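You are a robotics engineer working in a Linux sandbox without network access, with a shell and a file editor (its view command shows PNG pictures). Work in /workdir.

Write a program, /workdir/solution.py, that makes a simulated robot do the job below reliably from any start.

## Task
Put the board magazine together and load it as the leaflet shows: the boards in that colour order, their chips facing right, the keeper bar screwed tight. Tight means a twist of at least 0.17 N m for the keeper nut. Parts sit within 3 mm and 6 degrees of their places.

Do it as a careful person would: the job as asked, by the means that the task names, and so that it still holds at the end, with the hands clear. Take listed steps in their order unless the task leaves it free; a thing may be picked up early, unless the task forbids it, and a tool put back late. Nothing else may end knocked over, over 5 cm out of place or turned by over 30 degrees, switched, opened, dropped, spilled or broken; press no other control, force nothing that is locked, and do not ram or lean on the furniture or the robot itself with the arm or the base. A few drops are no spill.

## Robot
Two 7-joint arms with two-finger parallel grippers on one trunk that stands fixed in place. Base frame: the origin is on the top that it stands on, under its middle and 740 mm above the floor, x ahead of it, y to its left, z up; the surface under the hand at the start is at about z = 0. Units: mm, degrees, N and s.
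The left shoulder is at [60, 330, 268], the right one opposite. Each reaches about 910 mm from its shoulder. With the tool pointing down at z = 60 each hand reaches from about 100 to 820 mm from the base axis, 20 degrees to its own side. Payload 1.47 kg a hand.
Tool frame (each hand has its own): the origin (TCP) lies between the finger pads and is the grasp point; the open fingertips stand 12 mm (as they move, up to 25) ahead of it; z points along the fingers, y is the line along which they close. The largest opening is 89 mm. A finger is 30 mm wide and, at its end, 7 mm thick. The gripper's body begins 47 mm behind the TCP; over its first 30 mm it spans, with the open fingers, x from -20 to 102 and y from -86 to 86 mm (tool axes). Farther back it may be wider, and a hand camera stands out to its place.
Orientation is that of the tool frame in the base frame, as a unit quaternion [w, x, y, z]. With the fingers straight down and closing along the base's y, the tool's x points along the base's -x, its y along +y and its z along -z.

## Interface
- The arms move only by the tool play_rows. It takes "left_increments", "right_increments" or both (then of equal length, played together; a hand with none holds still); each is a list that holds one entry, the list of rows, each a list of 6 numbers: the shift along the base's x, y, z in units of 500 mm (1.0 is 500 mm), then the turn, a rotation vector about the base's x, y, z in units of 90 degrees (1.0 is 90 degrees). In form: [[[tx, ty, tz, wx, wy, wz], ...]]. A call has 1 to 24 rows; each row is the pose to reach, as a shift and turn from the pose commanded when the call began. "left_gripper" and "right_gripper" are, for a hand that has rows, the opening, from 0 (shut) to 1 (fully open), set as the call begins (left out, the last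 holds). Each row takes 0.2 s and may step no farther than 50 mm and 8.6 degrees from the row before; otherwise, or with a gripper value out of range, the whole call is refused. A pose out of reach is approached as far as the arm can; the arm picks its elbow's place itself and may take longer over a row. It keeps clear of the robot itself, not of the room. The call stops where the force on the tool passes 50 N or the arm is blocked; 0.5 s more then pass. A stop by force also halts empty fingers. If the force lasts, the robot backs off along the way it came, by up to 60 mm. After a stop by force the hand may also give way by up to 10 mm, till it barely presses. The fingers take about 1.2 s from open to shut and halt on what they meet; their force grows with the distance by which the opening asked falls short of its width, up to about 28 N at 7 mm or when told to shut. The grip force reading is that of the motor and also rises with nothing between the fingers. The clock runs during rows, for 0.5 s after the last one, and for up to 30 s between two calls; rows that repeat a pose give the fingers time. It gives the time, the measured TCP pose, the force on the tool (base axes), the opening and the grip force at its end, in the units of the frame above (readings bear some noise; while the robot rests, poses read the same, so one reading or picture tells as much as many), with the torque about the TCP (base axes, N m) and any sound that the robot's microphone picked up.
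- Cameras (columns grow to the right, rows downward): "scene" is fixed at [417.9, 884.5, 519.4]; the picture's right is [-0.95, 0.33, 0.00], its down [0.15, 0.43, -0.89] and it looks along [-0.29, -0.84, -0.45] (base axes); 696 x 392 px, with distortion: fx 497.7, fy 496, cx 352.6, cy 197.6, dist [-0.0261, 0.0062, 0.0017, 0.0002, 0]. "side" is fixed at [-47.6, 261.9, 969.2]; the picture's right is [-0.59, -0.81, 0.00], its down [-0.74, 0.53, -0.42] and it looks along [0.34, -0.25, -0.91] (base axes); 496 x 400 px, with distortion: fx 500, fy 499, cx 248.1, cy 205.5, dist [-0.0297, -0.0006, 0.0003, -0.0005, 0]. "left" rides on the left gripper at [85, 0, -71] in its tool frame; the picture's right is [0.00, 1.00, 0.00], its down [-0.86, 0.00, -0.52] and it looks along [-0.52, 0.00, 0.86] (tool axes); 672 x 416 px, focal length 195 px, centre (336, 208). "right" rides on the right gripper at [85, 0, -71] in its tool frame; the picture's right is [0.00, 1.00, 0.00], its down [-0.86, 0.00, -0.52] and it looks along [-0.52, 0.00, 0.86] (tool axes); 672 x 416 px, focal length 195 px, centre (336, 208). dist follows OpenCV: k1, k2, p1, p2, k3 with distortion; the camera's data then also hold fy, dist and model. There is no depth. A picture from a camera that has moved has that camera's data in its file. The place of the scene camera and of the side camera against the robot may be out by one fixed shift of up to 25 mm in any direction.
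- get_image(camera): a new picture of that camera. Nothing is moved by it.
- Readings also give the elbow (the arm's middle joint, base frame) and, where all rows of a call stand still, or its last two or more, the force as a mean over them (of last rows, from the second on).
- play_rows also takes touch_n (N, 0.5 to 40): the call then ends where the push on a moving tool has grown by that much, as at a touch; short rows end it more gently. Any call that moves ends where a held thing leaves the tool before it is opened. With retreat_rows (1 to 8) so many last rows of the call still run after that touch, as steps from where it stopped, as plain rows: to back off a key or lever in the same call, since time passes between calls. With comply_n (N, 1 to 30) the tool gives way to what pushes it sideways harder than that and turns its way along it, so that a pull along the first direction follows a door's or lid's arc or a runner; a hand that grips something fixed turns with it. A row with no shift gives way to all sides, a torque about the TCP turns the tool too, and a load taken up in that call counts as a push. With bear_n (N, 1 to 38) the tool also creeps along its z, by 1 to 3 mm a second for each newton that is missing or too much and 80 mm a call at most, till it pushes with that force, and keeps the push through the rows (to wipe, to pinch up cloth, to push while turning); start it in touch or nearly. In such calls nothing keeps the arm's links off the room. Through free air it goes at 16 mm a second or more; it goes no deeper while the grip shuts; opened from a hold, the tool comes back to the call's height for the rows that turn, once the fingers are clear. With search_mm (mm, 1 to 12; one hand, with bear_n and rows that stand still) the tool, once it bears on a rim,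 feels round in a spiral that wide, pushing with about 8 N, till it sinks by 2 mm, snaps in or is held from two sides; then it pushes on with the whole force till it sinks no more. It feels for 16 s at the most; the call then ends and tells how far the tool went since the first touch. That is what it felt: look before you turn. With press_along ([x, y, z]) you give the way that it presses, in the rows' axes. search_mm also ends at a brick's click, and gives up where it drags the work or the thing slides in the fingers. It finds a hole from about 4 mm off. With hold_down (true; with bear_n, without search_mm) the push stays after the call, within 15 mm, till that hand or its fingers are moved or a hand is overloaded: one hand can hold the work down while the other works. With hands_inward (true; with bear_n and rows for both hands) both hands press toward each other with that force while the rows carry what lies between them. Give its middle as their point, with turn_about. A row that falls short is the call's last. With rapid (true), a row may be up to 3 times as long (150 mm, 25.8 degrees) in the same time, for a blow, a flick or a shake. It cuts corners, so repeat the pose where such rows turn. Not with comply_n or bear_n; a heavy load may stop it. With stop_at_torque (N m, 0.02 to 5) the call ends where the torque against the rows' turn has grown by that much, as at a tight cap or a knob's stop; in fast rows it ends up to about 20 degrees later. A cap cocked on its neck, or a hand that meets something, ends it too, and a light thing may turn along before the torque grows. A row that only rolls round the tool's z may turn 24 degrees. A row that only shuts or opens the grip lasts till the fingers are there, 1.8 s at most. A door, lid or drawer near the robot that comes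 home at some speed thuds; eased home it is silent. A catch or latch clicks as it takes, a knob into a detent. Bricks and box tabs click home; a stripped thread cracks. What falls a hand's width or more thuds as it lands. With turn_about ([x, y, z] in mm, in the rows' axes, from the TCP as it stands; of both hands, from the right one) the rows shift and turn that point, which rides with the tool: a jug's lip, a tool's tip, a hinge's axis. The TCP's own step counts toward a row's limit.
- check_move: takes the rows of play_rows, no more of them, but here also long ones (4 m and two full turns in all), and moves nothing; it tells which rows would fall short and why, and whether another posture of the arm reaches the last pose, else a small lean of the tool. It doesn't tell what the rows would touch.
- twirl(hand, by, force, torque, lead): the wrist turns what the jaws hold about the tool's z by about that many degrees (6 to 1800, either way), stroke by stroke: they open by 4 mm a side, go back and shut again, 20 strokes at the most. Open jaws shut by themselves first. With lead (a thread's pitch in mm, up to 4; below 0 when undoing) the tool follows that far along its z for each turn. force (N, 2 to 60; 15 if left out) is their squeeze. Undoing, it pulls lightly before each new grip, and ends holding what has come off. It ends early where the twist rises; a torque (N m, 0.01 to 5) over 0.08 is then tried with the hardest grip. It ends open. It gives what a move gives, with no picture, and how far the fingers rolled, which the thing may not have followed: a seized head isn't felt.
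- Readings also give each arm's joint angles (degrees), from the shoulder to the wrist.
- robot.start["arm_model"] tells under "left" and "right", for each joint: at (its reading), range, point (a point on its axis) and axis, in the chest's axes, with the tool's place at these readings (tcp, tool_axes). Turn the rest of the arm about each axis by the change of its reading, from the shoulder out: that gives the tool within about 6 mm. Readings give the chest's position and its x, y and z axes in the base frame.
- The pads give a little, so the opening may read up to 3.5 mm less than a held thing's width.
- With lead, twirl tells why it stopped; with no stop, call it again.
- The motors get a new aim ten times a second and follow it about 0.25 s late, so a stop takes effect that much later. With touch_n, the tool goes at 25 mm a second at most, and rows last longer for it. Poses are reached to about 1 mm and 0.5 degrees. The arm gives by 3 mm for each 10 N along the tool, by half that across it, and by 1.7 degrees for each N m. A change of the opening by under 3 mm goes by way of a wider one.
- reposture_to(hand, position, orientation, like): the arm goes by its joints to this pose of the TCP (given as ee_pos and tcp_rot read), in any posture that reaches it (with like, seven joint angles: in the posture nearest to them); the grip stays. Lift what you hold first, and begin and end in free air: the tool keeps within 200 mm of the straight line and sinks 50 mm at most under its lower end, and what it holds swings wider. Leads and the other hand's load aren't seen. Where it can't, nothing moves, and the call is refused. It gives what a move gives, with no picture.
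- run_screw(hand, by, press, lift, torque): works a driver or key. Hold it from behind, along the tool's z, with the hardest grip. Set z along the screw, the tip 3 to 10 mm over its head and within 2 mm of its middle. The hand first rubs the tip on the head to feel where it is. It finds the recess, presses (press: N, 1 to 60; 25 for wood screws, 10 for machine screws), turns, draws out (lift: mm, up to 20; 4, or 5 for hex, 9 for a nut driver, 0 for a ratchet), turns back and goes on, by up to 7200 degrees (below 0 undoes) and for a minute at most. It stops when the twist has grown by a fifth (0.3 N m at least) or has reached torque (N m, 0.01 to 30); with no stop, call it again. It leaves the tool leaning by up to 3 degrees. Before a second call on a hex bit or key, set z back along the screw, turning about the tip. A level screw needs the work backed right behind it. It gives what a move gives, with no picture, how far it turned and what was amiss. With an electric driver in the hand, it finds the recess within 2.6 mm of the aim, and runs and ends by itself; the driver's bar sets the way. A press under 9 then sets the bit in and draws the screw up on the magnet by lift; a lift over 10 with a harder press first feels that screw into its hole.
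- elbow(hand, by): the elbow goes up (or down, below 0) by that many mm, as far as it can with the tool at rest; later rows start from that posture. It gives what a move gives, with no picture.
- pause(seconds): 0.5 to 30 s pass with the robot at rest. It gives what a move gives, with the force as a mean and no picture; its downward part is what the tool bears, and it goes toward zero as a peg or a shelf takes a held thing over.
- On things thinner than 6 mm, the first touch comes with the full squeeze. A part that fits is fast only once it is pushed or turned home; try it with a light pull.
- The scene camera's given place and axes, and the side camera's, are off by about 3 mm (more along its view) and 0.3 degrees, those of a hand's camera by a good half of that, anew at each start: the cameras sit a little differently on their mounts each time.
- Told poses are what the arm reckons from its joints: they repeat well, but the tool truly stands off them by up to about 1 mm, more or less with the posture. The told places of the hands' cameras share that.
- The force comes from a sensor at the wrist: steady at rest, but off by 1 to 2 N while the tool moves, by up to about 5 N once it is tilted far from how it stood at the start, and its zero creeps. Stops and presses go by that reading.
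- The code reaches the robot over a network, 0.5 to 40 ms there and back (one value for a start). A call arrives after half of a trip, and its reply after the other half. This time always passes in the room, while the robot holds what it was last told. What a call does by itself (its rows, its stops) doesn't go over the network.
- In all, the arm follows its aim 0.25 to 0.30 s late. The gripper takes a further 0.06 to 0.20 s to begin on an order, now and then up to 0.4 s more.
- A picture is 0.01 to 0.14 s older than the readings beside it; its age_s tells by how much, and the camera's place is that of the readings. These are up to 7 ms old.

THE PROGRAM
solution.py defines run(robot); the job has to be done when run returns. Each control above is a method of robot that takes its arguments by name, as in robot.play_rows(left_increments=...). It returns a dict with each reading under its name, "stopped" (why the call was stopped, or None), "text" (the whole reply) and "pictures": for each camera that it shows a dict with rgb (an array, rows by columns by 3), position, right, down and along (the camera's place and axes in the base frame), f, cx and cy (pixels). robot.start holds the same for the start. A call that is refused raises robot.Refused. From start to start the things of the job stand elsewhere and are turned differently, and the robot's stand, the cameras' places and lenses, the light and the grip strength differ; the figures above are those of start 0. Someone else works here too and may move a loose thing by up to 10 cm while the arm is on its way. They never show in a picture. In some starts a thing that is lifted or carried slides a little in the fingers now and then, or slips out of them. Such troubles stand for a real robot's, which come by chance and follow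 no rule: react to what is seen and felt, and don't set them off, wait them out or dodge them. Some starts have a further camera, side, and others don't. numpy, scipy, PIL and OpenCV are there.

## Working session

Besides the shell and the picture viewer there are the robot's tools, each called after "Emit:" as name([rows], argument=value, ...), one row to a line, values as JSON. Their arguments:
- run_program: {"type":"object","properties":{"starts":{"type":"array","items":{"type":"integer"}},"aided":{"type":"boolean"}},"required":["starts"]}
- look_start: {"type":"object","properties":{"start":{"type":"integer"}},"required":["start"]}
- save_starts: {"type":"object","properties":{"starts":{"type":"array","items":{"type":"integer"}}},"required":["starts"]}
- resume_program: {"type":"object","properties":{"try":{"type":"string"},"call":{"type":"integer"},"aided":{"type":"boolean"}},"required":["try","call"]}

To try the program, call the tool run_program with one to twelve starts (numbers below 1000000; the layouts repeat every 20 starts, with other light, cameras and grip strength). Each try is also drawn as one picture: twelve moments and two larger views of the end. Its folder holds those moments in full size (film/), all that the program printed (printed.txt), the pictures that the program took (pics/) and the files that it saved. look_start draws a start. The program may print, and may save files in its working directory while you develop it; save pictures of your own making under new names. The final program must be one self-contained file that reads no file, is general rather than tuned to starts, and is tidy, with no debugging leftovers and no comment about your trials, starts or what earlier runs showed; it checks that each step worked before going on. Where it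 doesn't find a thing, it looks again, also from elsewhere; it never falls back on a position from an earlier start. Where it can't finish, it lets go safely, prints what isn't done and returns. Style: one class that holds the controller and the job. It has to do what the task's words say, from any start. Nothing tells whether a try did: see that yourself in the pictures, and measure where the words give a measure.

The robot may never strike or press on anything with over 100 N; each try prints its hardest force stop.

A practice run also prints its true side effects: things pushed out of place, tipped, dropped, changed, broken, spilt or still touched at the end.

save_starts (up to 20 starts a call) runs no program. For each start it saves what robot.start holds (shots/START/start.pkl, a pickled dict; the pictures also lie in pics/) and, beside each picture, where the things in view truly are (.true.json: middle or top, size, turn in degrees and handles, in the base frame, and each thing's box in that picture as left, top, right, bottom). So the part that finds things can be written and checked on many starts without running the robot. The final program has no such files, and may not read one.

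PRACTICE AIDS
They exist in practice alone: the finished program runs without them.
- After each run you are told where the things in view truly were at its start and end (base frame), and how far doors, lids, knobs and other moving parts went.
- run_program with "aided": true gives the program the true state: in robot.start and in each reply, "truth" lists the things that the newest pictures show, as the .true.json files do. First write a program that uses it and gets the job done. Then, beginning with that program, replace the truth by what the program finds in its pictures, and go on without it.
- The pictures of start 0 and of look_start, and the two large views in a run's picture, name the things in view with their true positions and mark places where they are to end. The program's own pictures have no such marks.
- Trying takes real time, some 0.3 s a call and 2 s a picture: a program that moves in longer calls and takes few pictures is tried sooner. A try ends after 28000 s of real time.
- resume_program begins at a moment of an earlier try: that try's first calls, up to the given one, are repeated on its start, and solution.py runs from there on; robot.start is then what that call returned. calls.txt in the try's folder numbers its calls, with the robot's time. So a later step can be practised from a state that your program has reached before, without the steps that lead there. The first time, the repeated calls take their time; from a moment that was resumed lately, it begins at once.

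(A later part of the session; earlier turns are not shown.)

```bash
cd /workdir; sed -n 1,350p src/d_job.py
```

```text
# ---------------------------------------------------------------- the controller and the job

class MagazineBuilder:
    """An InterruptedError means that a step went amiss and is to be tried afresh; a RuntimeError ends the job."""

    def __init__(self, robot):
        self.robot, self.reading = robot, robot.start
        self.arms = {hand: arm_model(robot.start, hand) for hand in HANDS}
        self.aim = {hand: self.told(hand) for hand in HANDS}
        self.kit = {hand: np.eye(4) for hand in HANDS}
        self.mount = {hand: np.eye(4) for hand in HANDS}
        self.leaflet = joined()
        self.parts, self.order, self.failed = [], [], []

    # ------------------------------------------------------------ readings and plain moves

    def told(self, hand):
        """The tool's pose in the base frame."""
        w, x, y, z = self.reading[hand + '_tcp_rot']
        return frame(self.reading[hand + '_ee_pos'], *Rotation.from_quat([x, y, z, w]).as_matrix().T)

    def tool(self, hand):
        """The tool's pose in the kit's frame."""
        return inverse(self.kit[hand]) @ self.told(hand)

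    def joints(self, hand):
        return np.array(self.reading[hand + '_joint angles'], float)

    def opening(self, hand):
        return min(max(self.reading[hand + '_opening'], 0), FULL_OPENING)

    def load(self, hand):
        """The part that the hand holds, or None."""
        return next((item for item in self.parts if item.hand == hand), None)

    def call(self, control, **arguments):
        """Runs a control and takes in its readings. Gives why it stopped, if it did."""
        try:
            self.reading = getattr(self.robot, control)(**arguments)
        except self.robot.Refused as refusal:
            self.aim = {hand: self.told(hand) for hand in HANDS}
            raise InterruptedError(f'a move was refused: {refusal}') from refusal
        stop = self.reading['stopped'] or ''
        for hand in HANDS:
            lag = step_between(self.aim[hand], self.told(hand))
            self.aim[hand] = stepped(self.aim[hand], lag * (1 if stop or length(lag) > 1.5 else 0.3))
        for item in filter(None, map(self.load, HANDS)):
            item.pose = self.tool(item.hand) @ item.hold
            if self.opening(item.hand) < 0.4 * item.grasp.width:
                item.hand, item.sure = None, False
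                raise InterruptedError(f'the {item.kind.name} slipped out')
        return stop

    def move(self, hand, *poses, opening=None, pace=45.0, **options):
        """Leads the tool straight through the poses, at most pace mm a row. Gives why it stopped, if it did."""
        path = [self.aim[hand]]
        for pose in poses:
            start, step = path[-1], step_between(path[-1], self.kit[hand] @ pose)
            count = int(max(length(step[:3]) / pace, length(step[3:]) / 7.8)) + 1
            path += [stepped(start, step * k / count) for k in range(1, count + 1)]
        path = path[1:] + path[-1:]
        if opening is not None:
            options[hand + '_gripper'] = min(opening / FULL_OPENING, 1.0)
        for first in range(0, len(path), 22):
            some = path[first:first + 22]
            rows = [(step_between(self.aim[hand], pose) / (500, 500, 500, 90, 90, 90)).tolist() for pose in some]
            options[hand + '_increments'], self.aim[hand] = [rows], some[-1]
            stop = self.call('play_rows', **options)
            if stop and 'touch_n' in options:
                return stop
            if length(step_between(some[-1], self.told(hand))) > 5:
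                raise InterruptedError(f'the {hand} arm did not get there: {stop or "it fell short"}')
        return ''

    def grip(self, hand, opening):
        self.call('play_rows', **{hand + '_increments': [[[0.0] * 6]],
                                  hand + '_gripper': min(opening / FULL_OPENING, 1.0)})

    def bear(self, hand, force, rows, **options):
        """Presses straight down with a steady force."""
        self.call('play_rows', **{hand + '_increments': [[[0.0] * 6] * rows]}, bear_n=force, press_along=[0, 0, -1],
                  **options)
        self.aim[hand] = shift(z=-0.3 * max(self.reading[hand + '_contact_force'][2], 0)) @ self.told(hand)

    # ------------------------------------------------------------ what is in the way

    def things(self, *without):
        """All that is known to stand on the table."""
        items = [item for item in self.parts if item.pose is not None and not any(item is other for other in without)]
        return joined(KIT, KIT_FITTINGS, self.leaflet, *(placed(item.pose, item.solids) for item in items))

    def stand(self):
        """The parts of the robot that never move."""
        columns = (arm_solids(arm, arm.at)[:2] for arm in self.arms.values())
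        return placed(inverse(self.kit['left']), joined(MAST, *columns))

    def body(self, hand, joints, opening=0):
        """The arm's links and its hand at some joint angles, the fingers at least as wide open as now."""
        arm, gripper = self.arms[hand], hand_solids(max(opening, self.opening(hand)))
        return placed(inverse(self.kit[hand]), joined(arm_solids(arm, joints)[3:], placed(forward(arm, joints)[0], gripper)))

    def whole(self, hand):
        """The arm as it is now, from the shoulder to the fingers."""
        links = arm_solids(self.arms[hand], self.joints(hand))[2:]
        return placed(inverse(self.kit[hand]), joined(links, placed(self.told(hand), hand_solids(self.opening(hand)))))

    def reach(self, hand, *poses):
        """The joint angles at the last of the poses, if the arm can go through them with its elbow up."""
        arm = self.arms[hand]
        joints = posture(arm, self.kit[hand] @ poses[0])
        if joints is None or abs(joints[6]) > 163:
            return None
        for pose in poses[1:]:
            joints = None if joints is None else follow(arm, self.kit[hand] @ pose, joints, 12)
        return joints

    def free_at(self, hand, pose, obstacles, margin):
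        joints = self.reach(hand, pose)
        return joints is not None and clearance(self.body(hand, joints), obstacles, margin) >= margin

    # ------------------------------------------------------------ longer ways

    def route(self, hand, goal, opening, obstacles):
        """The poses of a way to the goal: up, across with evenly turning joints, and down. None if there is none."""
        arm, kit, item = self.arms[hand], self.kit[hand], self.load(hand)
        start = self.tool(hand)

        def room(joints, most):
            gap = clearance(self.body(hand, joints, opening), obstacles, most)
            if item:
                carried = placed(inverse(kit) @ forward(arm, joints)[0] @ item.hold, item.solids)
                gap = min(gap, clearance(carried, obstacles, 2 * most) / 2)
            return gap

        def passes(poses, joints, margin):
            """The joint angles at the end of the poses, if the arm keeps the margin all along."""
            for pose in poses:
                joints = follow(arm, kit @ pose, joints, 12)
                if joints is None or room(joints, 14) < margin:
                    return None
            return joints

        def upward(pose, height):
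            rise = max(height - pose[2, 3], 0)
            return [shift(z=z) @ pose for z in np.linspace(0, rise, int(rise / 20) + 2)]

        now, final = follow(arm, kit @ start, self.joints(hand), limit=0), self.reach(hand, goal)
        if now is None or final is None:
            return None
        for height in np.arange(min(start[2, 3], goal[2, 3]), 520, 25):
            up, down = upward(start, height), upward(goal, height)
            begin, end = passes(up, now, min(1, room(now, 2) - 0.5)), passes(down, final, 1)
            if begin is None or end is None:
                return None
            count = int(max(np.abs(end - begin).max() / 6.5, length(up[-1][:3, 3] - down[-1][:3, 3]) / 36)) + 1
            across = [inverse(kit) @ forward(arm, joints)[0] for joints in np.linspace(begin, end, 2 * count + 1)]
            arrival = passes(across, begin, 12) if room(end, 14) >= 12 else None
            if arrival is not None and passes(down[::-1], arrival, 1) is not None:
                return across[::2]
        return None

    def raise_elbow(self, hand):
        """Undoes the sideways drift that long ways give the elbow, if there is room for that."""
        now, best = self.joints(hand), posture(self.arms[hand], self.told(hand))
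        if best is None or not 18 < np.abs(best - now).max() < 120:
            return
        obstacles = joined(self.things(self.load(hand)), self.stand(), self.whole(OTHER[hand]))
        gap = 20 + 80 * bool(self.load(hand))
        if all(clearance(self.body(hand, joints), obstacles, gap) >= gap for joints in np.linspace(now, best, 7)):
            self.call('reposture_to', hand=hand, position=list(self.reading[hand + '_ee_pos']),
                      orientation=list(self.reading[hand + '_tcp_rot']), like=best.tolist())

    def travel(self, hand, goal, opening=None, make_room=True):
        """Goes to a pose round all that is in the way. The other hand makes room if it is idle and
        stands in the way there or a little lower."""
        other, joints = OTHER[hand], self.reach(hand, goal)
        make_room = make_room and not self.load(other)
        if make_room and joints is not None and clearance(swept(self.body(hand, joints)), self.whole(other), 15) < 15:
            self.park(other)
        self.raise_elbow(hand)
        way = self.route(hand, goal, opening or 0, joined(self.things(self.load(hand)), self.stand(), self.whole(other)))
        if way:
            self.move(hand, *way, goal, opening=opening)
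            self.raise_elbow(hand)
        elif make_room:
            self.park(other)
            self.travel(hand, goal, opening, False)
        else:
            raise InterruptedError(f'the {hand} hand has no free way')

    def park(self, hand):
        """High up, where the other arm can pass below, and with the shoulder turned out of its way."""
        pose = inverse(self.kit[hand]) @ shift(330, SIDE[hand] * 290, 640) @ turn(z=180) @ DOWN
        if length(step_between(self.tool(hand), pose)) > 10:
            self.travel(hand, pose, make_room=False)

    # ------------------------------------------------------------ looking

    def register(self, hand, view, kit, spread):
        """Matches a picture to the kit, starting from a guess at the kit's place. Tells whether that worked."""
        camera, before = view.told @ self.mount[hand], self.kit[hand]
        self.kit[hand] = shift(*kit[:2, 3]) @ turn(z=heading(kit))
        view.pose, view.robot = inverse(self.kit[hand]) @ camera, joined(self.stand(), *map(self.whole, HANDS))
        correction, seen = fit_pose([view], KIT, self.things()[len(KIT):], np.eye(4), spread, spacing=4.0)
        self.kit[hand] = self.kit[hand] @ correction if seen > 0.55 else before
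        view.pose, view.robot = inverse(self.kit[hand]) @ camera, joined(self.stand(), *map(self.whole, HANDS))
        return seen > 0.55

    def look(self, hand):
        """A picture from the hand's camera. It also tells that arm anew where the kit is."""
        view = make_view(self.robot.get_image(camera=hand)['pictures'][hand])
        view.matched = any(self.register(hand, view, self.kit[hand], spread) for spread in (
            (2, 2, 1.2, 0.15, 0.15, 0.3), (6, 6, 2, 0.25, 0.25, 1.2)))
        for item in filter(None, map(self.load, HANDS)):
            item.pose = self.tool(item.hand) @ item.hold
        return view

    def overview(self, hand):
        """Three pictures of the table from high up, with the camera turned a different way in each."""
        views, side = [], SIDE[hand]
        for x, y, yaw in ((300, 150, 0), (330, 330, -90), (300, 270, -180)):
            self.travel(hand, inverse(self.kit[hand]) @ shift(x, side * y, 390) @ turn(z=side * yaw) @ DOWN, FULL_OPENING)
            view = self.look(hand)
            if not view.matched:
                view.pose = view.told @ self.mount[hand]
                view.matched = self.register(hand, view, find_kit(view), (5, 5, 2, 0.25, 0.25, 1.2))
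                self.kit[OTHER[hand]] = self.kit[hand]
            views.append(view)
        self.park(hand)
        return [view for view in views if view.matched]

    def look_around(self, target):
        """Up to three close pictures of a spot, from different sides."""
        views = []
        for hand in sorted(HANDS, key=lambda hand: -SIDE[hand] * moved(self.kit[hand], target)[1]):
            obstacles = joined(self.things(), self.stand())
            for yaw in (180, 60, -60):
                choices = (shift(*target) @ turn(x=tilt * x, y=tilt * y) @ turn(z=yaw + spin) @ DOWN @ shift(z=-distance)
                           for distance in (max(130, 190 - target[2]), 260) for tilt in (0, 20, 35)
                           for x, y in ((0, 1), (1, 0), (-1, 0), (0, -1)) for spin in (0, 30))
                pose = next((pose for pose in choices if self.free_at(hand, pose, obstacles, 25)), None)
                if pose is not None and len(views) < 3:
                    self.travel(hand, pose, FULL_OPENING)
                    views.append(self.look(hand))
        return views

    def station(self, hand, target):
        """Puts the idle hand where its camera sees a pose from the side, as nearly face on as it can,
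        with the hand clear above its own camera and out of the working hand's way."""
        obstacles = joined(self.things(), self.stand(), swept(self.whole(OTHER[hand])))
        bearings = sorted((turn(z=SIDE[hand] * angle)[:3, 0] for angle in (80, 65, 50, 35, 100, 115, 130, 145)),
                          key=lambda bearing: -abs(bearing @ target[:3, 1]) - 0.3 * bearing[0])
        for bearing, distance, rise in product(bearings, (240, 290), (50, 100)):
            eye = target[:3, 3] + distance * bearing
            eye[2] = max(eye[2], 125) + rise
            along = unit(target[:3, 3] - eye)
            right = unit(np.cross(Z, along))
            pose = frame(eye, right, np.cross(along, right), along) @ inverse(CAMERA)
            if self.free_at(hand, pose, obstacles, 22):
                if length(step_between(self.tool(hand), pose)) > 50 or clearance(self.body(hand, self.joints(hand)), obstacles, 15) < 15:
                    self.travel(hand, pose, 70, False)
                return

    def look_with_both(self):
        return [self.look(hand) for hand in HANDS]

    def identify(self, item, views):
        """Seeks the part all over the pictures; tells whether it was found."""
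        known, kind = self.things(item), item.kind
        for view in views:
            compare(view, known)
        bulk = solid(*kind.half, item.solids['paint'][0], kind is NUT)[0]
        rough = search_poses(views, bulk)
        guesses = [pose @ flip for pose in rough for flip in (np.eye(4), *kind.flips)]
        pose, seen, support = likeliest(views, item.solids, known, guesses, (2.5, 2.5, 2.5, 4, 4, 4))
        if seen < 0.4 or support < 60:
            return False
        item.pose = pose @ turn(x=180) if not kind.flips and pose[2, 2] < 0 else pose
        return True

    def locate(self, item):
        """Looks closely where the part was last seen; where it is not there, over the whole table."""
        wide_looks = 0
        for _ in range(6):
            if item.pose is None:
                wide_looks += 1
                if wide_looks > 2:
                    break
                self.identify(item, [view for hand in HANDS for view in self.overview(hand)])
                continue
            spot, item.pose = np.minimum(item.pose[:3, 3], (np.inf, np.inf, 60)), None
            if self.identify(item, self.look_around(spot)) and length(item.pose[:2, 3] - spot[:2]) < 70:
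                item.sure = True
                return
        raise RuntimeError(f'the {item.kind.name} is nowhere to be seen')

    # ------------------------------------------------------------ choosing a grasp

    def choose_seat(self, item, hand, hold, width, wrist):
        """Which way round to put the part in, and how far above its seat the fingers must stop; or None."""
        obstacles, gripper, seats = joined(self.things(item), self.stand()), hand_solids(width + 6), []
        for yaw in item.kind.turns:
            goal = item.goal @ turn(z=yaw)
            tool = goal @ inverse(hold)
            joints = self.reach(hand, shift(z=item.kind.stroke + 25) @ tool, tool)
            if joints is None or lean_of(tool @ DOWN) > 55:
                continue
            gaps = [clearance(placed(shift(z=z) @ tool, gripper), obstacles, 2) for z in range(item.kind.drop + 25)]
            drop = max((z + 1 for z, gap in enumerate(gaps) if gap < 0.7), default=0)
            if drop <= item.kind.drop:
                seats.append(SimpleNamespace(goal=goal, drop=drop,
                                             cost=drop / 6 + abs(joints[6] - wrist) / 150 + strain(joints)))
        return min(seats, key=lambda seat: seat.cost, default=None)

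    def choose_grasp(self, item, hands):
        """The best hand, grasp and opening for the part as it lies, or None."""
        pose, best = steadied(item), SimpleNamespace(cost=np.inf)
        obstacles = joined(self.things(item), self.stand(), *([self.whole(item.hand)] if item.hand else []))
        ways = [(grasp.cost + lean_of(pose @ grasp.pose @ DOWN) / 20 + 25 * (not grasp.placing), grasp)
                for grasp in item.kind.grasps if lean_of(pose @ grasp.pose @ DOWN) < 62]
        for cost, grasp in sorted(ways, key=lambda way: way[0]):
            if cost > best.cost:
                break
            tool = pose @ grasp.pose
            if clearance(placed(tool, hand_solids(grasp.width)), obstacles, 1) < -0.6:
                continue
            openings = []
            for slack in (18, 10, 4.5):
                opening = min(grasp.width + slack, FULL_OPENING)
                gap = min(clearance(placed(tool @ shift(z=-back), hand_solids(opening)), obstacles, 4)
                          for back in (2.5, 15, 35, 60))
                if gap > -1.5:
                    openings.append((8 / slack + (4 - gap) ** 2 / 2.5, opening))
            for hand in hands if openings else ():
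                joints = self.reach(hand, tool @ shift(z=-HOVER), tool, shift(z=item.kind.stroke) @ tool)
                if joints is None or clearance(self.body(hand, joints)[:3], obstacles, 10) < 10:
                    continue
                total = (cost + min(openings)[0] + strain(joints) + abs(joints[6] - self.joints(hand)[6]) / 400
                         + 2 * (SIDE[hand] * pose[1, 3] < -100)
                         + 6 * sum(tried == (hand, id(grasp)) for tried in self.failed))
                if total < best.cost and grasp.placing:
                    seat = self.choose_seat(item, hand, inverse(grasp.pose), grasp.width, joints[6])
                    total += seat.cost if seat else 25
                if total < best.cost:
                    best = SimpleNamespace(cost=total, hand=hand, grasp=grasp, opening=min(openings)[1])
        return best if best.cost < np.inf else None

    # ------------------------------------------------------------ picking up
```

```bash
cd /workdir; sed -n 351,700p src/d_job.py
```

```text
    def confirm(self, item, view):
        """Refines the part's pose by a picture from just above it, and which way a board faces."""
        known, guesses, pivot = self.things(item), [item.pose], foot_of(item)
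        if pivot is None:
            pivot, spread = shift(*item.pose[:3, 3]), (2, 2, 0.6, 0.4, 0.4, 1.5)
        else:
            spread = (1, 0.5, 0.5, 4, 0.3, 0.4)
            if item.kind is BOARD:
                guesses.append(item.pose @ turn(z=180))
        compare(view, known)
        pose, seen, support = likeliest([view], item.solids, known, guesses, spread, pivot)
        if seen < 0.35 or support <= 0:
            item.sure = False
            raise InterruptedError(f'the {item.kind.name} is not where it was')
        turned = length(step_between(item.pose, pose)[3:]) > 90
        item.pose = pose
        if item.hand:
            item.hold = inverse(self.tool(item.hand)) @ pose
        if turned:
            raise InterruptedError(f'the {item.kind.name} faces the other way')

    def take(self, item, plan):
        """Closes a hand on the part, be it on the table or in the other hand."""
        hand, grasp, giver = plan.hand, plan.grasp, item.hand
        self.failed.append((hand, id(grasp)))
        self.travel(hand, steadied(item) @ grasp.pose @ shift(z=-HOVER), max(plan.opening, grasp.width + 14))
        self.confirm(item, self.look(hand))
        pose = steadied(item)
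        tool, top = pose @ grasp.pose, (0, 0, item.kind.half[2])
        if foot_of(item) is not None and grasp.placing:
            astride = tool @ shift(z=moved(inverse(grasp.pose), top)[2] + 7 - fingertip(plan.opening))
            askew = shift(*(moved(item.pose, top) - moved(pose, top)))
            self.move(hand, askew @ astride @ shift(z=-15))
            self.move(hand, askew @ astride, pace=4, touch_n=6)
            self.move(hand, astride, astride, astride, opening=plan.opening)
        else:
            self.move(hand, tool @ shift(z=-35), tool @ shift(z=-18), opening=plan.opening, pace=10)
        self.move(hand, tool, pace=3, touch_n=6)
        short = moved(inverse(self.tool(hand)), tool[:3, 3])[2]
        if short < 5:
            self.grip(hand, 0)
        if short >= 5 or not -4 < self.opening(hand) - grasp.width < 3:
            self.let_go(hand, plan.opening)
            item.sure = giver is not None
            raise InterruptedError(f'the fingers did not get hold of the {item.kind.name}')
        self.failed.pop()
        off = untwist(inverse(self.tool(hand)) @ tool) * (1, 0, 1, 0, 1, 0)
        item.hand, item.grasp, item.hold = hand, grasp, twist(off) @ inverse(grasp.pose)
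        if giver:
            self.let_go(giver, self.opening(giver) + 16, 90)
        else:
            item.source = pose
            self.move(hand, shift(z=25) @ self.tool(hand), pace=10)

    def let_go(self, hand, opening, back=HOVER):
        item = self.load(hand)
        if item:
            item.hand = None
        self.grip(hand, opening)
        self.move(hand, self.tool(hand) @ shift(z=-back), pace=15)

    def hand_over(self, item):
        """Holds the part upright between the arms, looks which way round it is, and takes it with the other hand."""
        giver, taker = item.hand, OTHER[item.hand]
        obstacles = joined(self.things(item), self.stand())
        for _ in range(4):
            spots = [inverse(self.kit[giver]) @ shift(x, -SIDE[giver] * y, z) @ turn(z=yaw) @ inverse(item.hold)
                     for z in (260, 320) for y in (60, 0, 130) for x in (330, 400) for yaw in range(0, 360, 30)]
            spots.sort(key=lambda pose: round(4 * SIDE[giver] * pose[1, 2]))
            spot = next((pose for pose in spots if self.free_at(giver, pose, obstacles, 30)
                         and self.reach(giver, pose, pose @ shift(z=-90)) is not None), None)
            if spot is None:
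                break
            self.travel(giver, spot)
            self.station(taker, item.pose)
            views, known = self.look_with_both(), self.things(item)
            for view in views:
                compare(view, known)
            guesses = [item.pose @ flip for flip in (np.eye(4), *item.kind.flips)]
            item.pose = likeliest(views, item.solids, known, guesses, (3, 1, 3, 2, 4, 2), self.tool(giver))[0]
            item.hold = inverse(self.tool(giver)) @ item.pose
            plan = self.choose_grasp(item, [taker])
            if plan and plan.cost < 25:
                return self.take(item, plan)
        raise RuntimeError(f'the {item.kind.name} cannot be passed to the other hand')

    # ------------------------------------------------------------ putting in

    def line_up(self, item, goal):
        """Sees with both cameras how the part sits in the fingers, and brings it just above its seat.
        The pads leave it free only to slide and turn between them."""
        hand, kind = item.hand, item.kind
        for gap in (10, 6, 6):
            views, pads = self.look_with_both(), self.tool(hand) @ shift(z=15)
            near, far = (fit_pose(views, item.solids, self.things(item), item.pose,
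                                  (free, 0.7, free, 0.12 if kind.thin else 1, free, 0.12), pads) for free in (1.5, 6))
            pose, seen = far if far[1] > near[1] + 0.08 else near
            if seen < 0.35:
                raise InterruptedError(f'the {kind.name} cannot be made out in the fingers')
            item.pose, item.hold = pose, inverse(self.tool(hand)) @ pose
            self.move(hand, shift(z=kind.stroke + gap) @ goal @ inverse(item.hold), pace=12)
            error = step_between(goal, pose)
            if gap < 10 and length(error[:2]) < 1.2 and length(error[3:]) < (4 if kind is NUT else 1):
                return

    def lower(self, item, seat):
        """Lets the part down into its seat, and tells whether it went in. A thin part that catches is first
        shifted the way the rim pushes it; after that the hand feels for the seat in a spiral."""
        hand, kind = item.hand, item.kind
        remedies = ['shift'] * 2 * kind.thin + ['feel'] * 2 * kind.search
        bottom, over = seat.drop or -2, seat.goal @ inverse(item.hold)

        def height():
            return item.pose[2, 3] - seat.goal[2, 3]

        for _ in range(8):
            if not self.move(hand, shift(z=bottom) @ over, pace=2, touch_n=5):
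                return kind is not NUT
            caught = height()
            if caught > seat.drop + 1.5:
                self.bear(hand, 8, 4)
            if height() < seat.drop + 1.5:
                return True
            if caught - height() > 1.5:
                continue
            if height() < kind.stroke - kind.needed or not remedies:
                break
            if remedies.pop(0) == 'shift':
                across = (self.kit[hand] @ seat.goal)[:3, 1] @ self.reading[hand + '_contact_force']
                over = shift(*np.sign(across) * 0.8 * seat.goal[:3, 1]) @ over
                self.move(hand, shift(z=height() + 4) @ over)
            else:
                self.bear(hand, 10, 2, search_mm=3)
                over = shift(z=-height()) @ self.tool(hand)
        return height() < kind.stroke - kind.needed

    def inspect(self, item):
        """Measures how the part stands after it was let go."""
        views = self.look_with_both()
        item.pose, seen = fit_pose(views, item.solids, self.things(item), item.pose, (1, 0.7, 5, 1.2, 2, 0.5))
        item.sure = seen > 0.35

    def put_in(self, item):
        hand, kind, width = item.hand, item.kind, item.grasp.width
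        seat = self.choose_seat(item, hand, item.hold, width, self.joints(hand)[6]) if item.grasp.placing else None
        if seat is None:
            return self.hand_over(item)
        self.travel(hand, shift(z=kind.stroke + 25) @ seat.goal @ inverse(item.hold))
        face = heading(self.tool(hand)) + 90 * (kind is NUT)
        self.station(OTHER[hand], shift(*seat.goal[:3, 3] + kind.stroke * Z) @ turn(z=face))
        self.line_up(item, seat.goal)
        seat.drop = (self.choose_seat(item, hand, item.hold, width, self.joints(hand)[6]) or seat).drop
        if not self.lower(item, seat):
            self.move(hand, shift(z=kind.stroke + 15) @ self.tool(hand), pace=10)
            raise InterruptedError(f'the {kind.name} did not go in')
        release = self.tool(hand)
        self.let_go(hand, width + 6)
        item.pose = shift(z=0.3 * (item.pose - seat.goal)[2, 3]) @ seat.goal
        self.inspect(item)
        offset, angle = error_of(item)
        if item.sure and kind is not NUT and offset[2] > 1.5 and length(offset[:2]) < 4 and angle < 10:
            self.move(hand, shift(z=45) @ release, opening=0)
            self.bear(hand, 10, 20)
            self.move(hand, release @ shift(z=-HOVER), pace=15)
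            self.inspect(item)

    def install(self, item):
        """Brings a part from wherever it is to its place, starting afresh after each mishap."""
        self.failed = []
        for _ in range(16):
            try:
                if item.hand:
                    self.put_in(item)
                elif not item.sure:
                    self.locate(item)
                elif not is_home(item):
                    plan = self.choose_grasp(item, HANDS)
                    if plan is None:
                        raise RuntimeError(f'the {item.kind.name} lies where no hand can take it')
                    self.take(item, plan)
            except InterruptedError as mishap:
                print(f'{mishap}; trying again')
            if is_home(item):
                return
        raise RuntimeError(f'the {item.kind.name} could not be put in')

    def tighten(self, nut):
        """Runs a nut that stands on its stud down to the bar and twists it tight."""
        on_stud = shift(*nut.goal[:2, 3], nut.pose[2, 3]) @ turn(z=180) @ DOWN @ shift(z=4.5 - fingertip(24))
        options = [(strain(joints), hand) for hand in HANDS
                   for joints in [self.reach(hand, on_stud @ shift(z=-HOVER), on_stud)] if joints is not None]
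        if not options:
            raise RuntimeError('a stud is out of reach')
        hand = min(options)[1]
        self.park(OTHER[hand])
        self.travel(hand, on_stud @ shift(z=-HOVER), 38)
        self.look(hand)
        self.move(hand, on_stud @ shift(z=-18))
        self.move(hand, on_stud, pace=4, touch_n=6)
        tight = any('rose to the torque' in self.call('twirl', hand=hand, by=1800, force=15, torque=NUT_TWIST, lead=1)
                    for _ in range(3))
        self.let_go(hand, 38)
        nut.pose = shift(*nut.goal[:2, 3], NUT_HOME)
        self.station(OTHER[hand], nut.pose)
        self.inspect(nut)
        return tight and nut.sure and nut.pose[2, 3] < NUT_HOME + 2

    # ------------------------------------------------------------ the job

    def take_stock(self):
        """Finds the kit, the leaflet and the parts, and learns how the cameras sit on the hands."""
        self.walls = [part(WALL, wall_solids(), shift(146 + 16.5 * s, 0, 44) @ turn(z=-90 * s),
                           shift(WALL_X * s, 0, 50) @ turn(z=-90 * s)) for s in (-1, 1)]
        self.plates = [part(PLATE, plate_solids(), shift(-36, 225 * s, 30) @ turn(z=90)) for s in SIDES]
        self.boards = [part(BOARD, board_solids('robot'), shift(x, y * s, 8) @ turn(x=4) @ shift(z=44))
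                       for s in SIDES for y in (200, 280) for x in (46, 126)]
        self.bar = part(BAR, bar_solids(), shift(88, 0, 20) @ turn(z=90), shift(z=121) @ turn(z=90))
        self.nuts = [part(NUT, nut_solids(), None) for _ in SIDES]
        self.parts = [*self.walls, *self.plates, *self.boards, self.bar, *self.nuts]
        views = []
        for hand in HANDS:
            own = self.overview(hand)
            if len(own) < 2:
                own += self.overview(hand)
            if len(own) < 2:
                raise RuntimeError('the kit is nowhere to be seen')
            self.mount[hand] = calibrate(own)
            self.kit[hand] = own[-1].told @ self.mount[hand] @ inverse(own[-1].pose)
            views += own
        self.read_order(views)
        self.read_racks(views)
        for nut in self.nuts:
            self.identify(nut, views)

    def read_order(self, views):
        """Reads the leaflet in all pictures, and from closer by till two readings agree."""
        readings = list(filter(None, map(read_leaflet, views)))
        for x, y in ((100, -100), (130, -30), (130, -170), (70, 40), (130, 110), (70, -240)):
            hand = 'right' if moved(self.kit['right'], (x, y, 0))[1] < 60 else 'left'
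            pose = shift(x, y, 300) @ turn(y=-12) @ DOWN
            if self.reach(hand, pose) is None:
                continue
            self.travel(hand, pose, FULL_OPENING)
            reading = read_leaflet(self.look(hand))
            if reading:
                self.leaflet = placed(reading[0], LEAFLET)
                if any(reading[1] == other[1] for other in readings):
                    self.order = reading[1]
                    return print('the leaflet shows', ', '.join(self.order))
                readings.append(reading)
        raise RuntimeError('the leaflet could not be read')

    def read_racks(self, views):
        """The colour of each board, by the vote of the pictures in which nothing hides it."""
        for board in self.boards:
            points = moved(board.pose, [(x, 0, z) for x in (-14, -7, 0, 7, 14) for z in (20, 27, 34, 40)])
            known = self.things(board)
            votes = [colour_at(view, points) for view in views if
                     (cast(view.pose[:3, 3], points - view.pose[:3, 3], joined(known, view.robot))[0] > 1).all()]
            if not set(votes) & set(COLOURS):
                votes = [colour_at(view, points) for view in self.look_around(board.pose[:3, 3])]
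            board.colour = max(COLOURS, key=votes.count)
            board.solids = board_solids(board.colour)
        if sorted(board.colour for board in self.boards) != sorted(self.order):
            raise RuntimeError('the boards in the racks do not match the leaflet')

    def across_walls(self, y, z):
        """The place of a plate or a board that spans the walls as they truly stand."""
        near, far = (wall.pose[1, 3] for wall in self.walls)
        return shift(0, y + (near + far) / 2, z) @ turn(z=np.degrees((far - near) / (2 * WALL_X)))

    def build_walls(self):
        for wall in self.walls:
            self.install(wall)

    def fit_plates(self):
        for plate, side in zip(self.plates, SIDES):
            plate.goal = self.across_walls(side * PLATE_Y, 64)
            self.install(plate)

    def load_boards(self):
        """The left four and then the right four, each from the middle outward. A board comes from the far
        rack if it can, which leaves the near hand free to watch it."""
        for groove in (3, 2, 1, 0, 4, 5, 6, 7):
            board = min((board for board in self.boards if board.goal is None and board.colour == self.order[groove]),
                        key=lambda board: (board.pose[1, 3] * GROOVES[groove] > 0, -abs(board.pose[1, 3])))
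            board.goal = self.across_walls(GROOVES[groove], 72)
            self.install(board)

    def lay_bar(self):
        self.install(self.bar)

    def screw_nuts(self):
        self.nuts.sort(key=lambda nut: np.inf if nut.pose is None else -nut.pose[1, 3])
        for nut, side in zip(self.nuts, SIDES):
            nut.goal = shift(0, side * STUD_Y, NUT_STARTED)
            for _ in range(3):
                self.install(nut)
                try:
                    if self.tighten(nut):
                        break
                except InterruptedError as mishap:
                    print(f'{mishap}; trying again')
            else:
                raise RuntimeError('a keeper nut could not be tightened')

    def clear_hands(self):
        """Sets down what a hand still holds where it came from, and parks both hands."""
        for hand in sorted(HANDS, key=lambda hand: self.load(hand) is None):
            item = self.load(hand)
            try:
                if item:
                    self.travel(hand, shift(z=40) @ item.source @ inverse(item.hold))
                    self.move(hand, item.source @ inverse(item.hold), pace=2, touch_n=5)
                    self.let_go(hand, self.opening(hand) + 8)
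                self.park(hand)
            except InterruptedError as mishap:
                print(mishap)

    def do_job(self):
        steps = [('taking stock', self.take_stock), ('the walls', self.build_walls),
                 ('the end plates', self.fit_plates), ('the boards', self.load_boards),
                 ('the keeper bar', self.lay_bar), ('the keeper nuts', self.screw_nuts)]
        try:
            while steps:
                steps[0][1]()
                steps.pop(0)
            print('the magazine is built, loaded and screwed tight')
        except (RuntimeError, InterruptedError) as trouble:
            print(f'stopped, as {trouble}. Not done:', ', '.join(name for name, _ in steps))
        self.clear_hands()


def run(robot):
    MagazineBuilder(robot).do_job()
```

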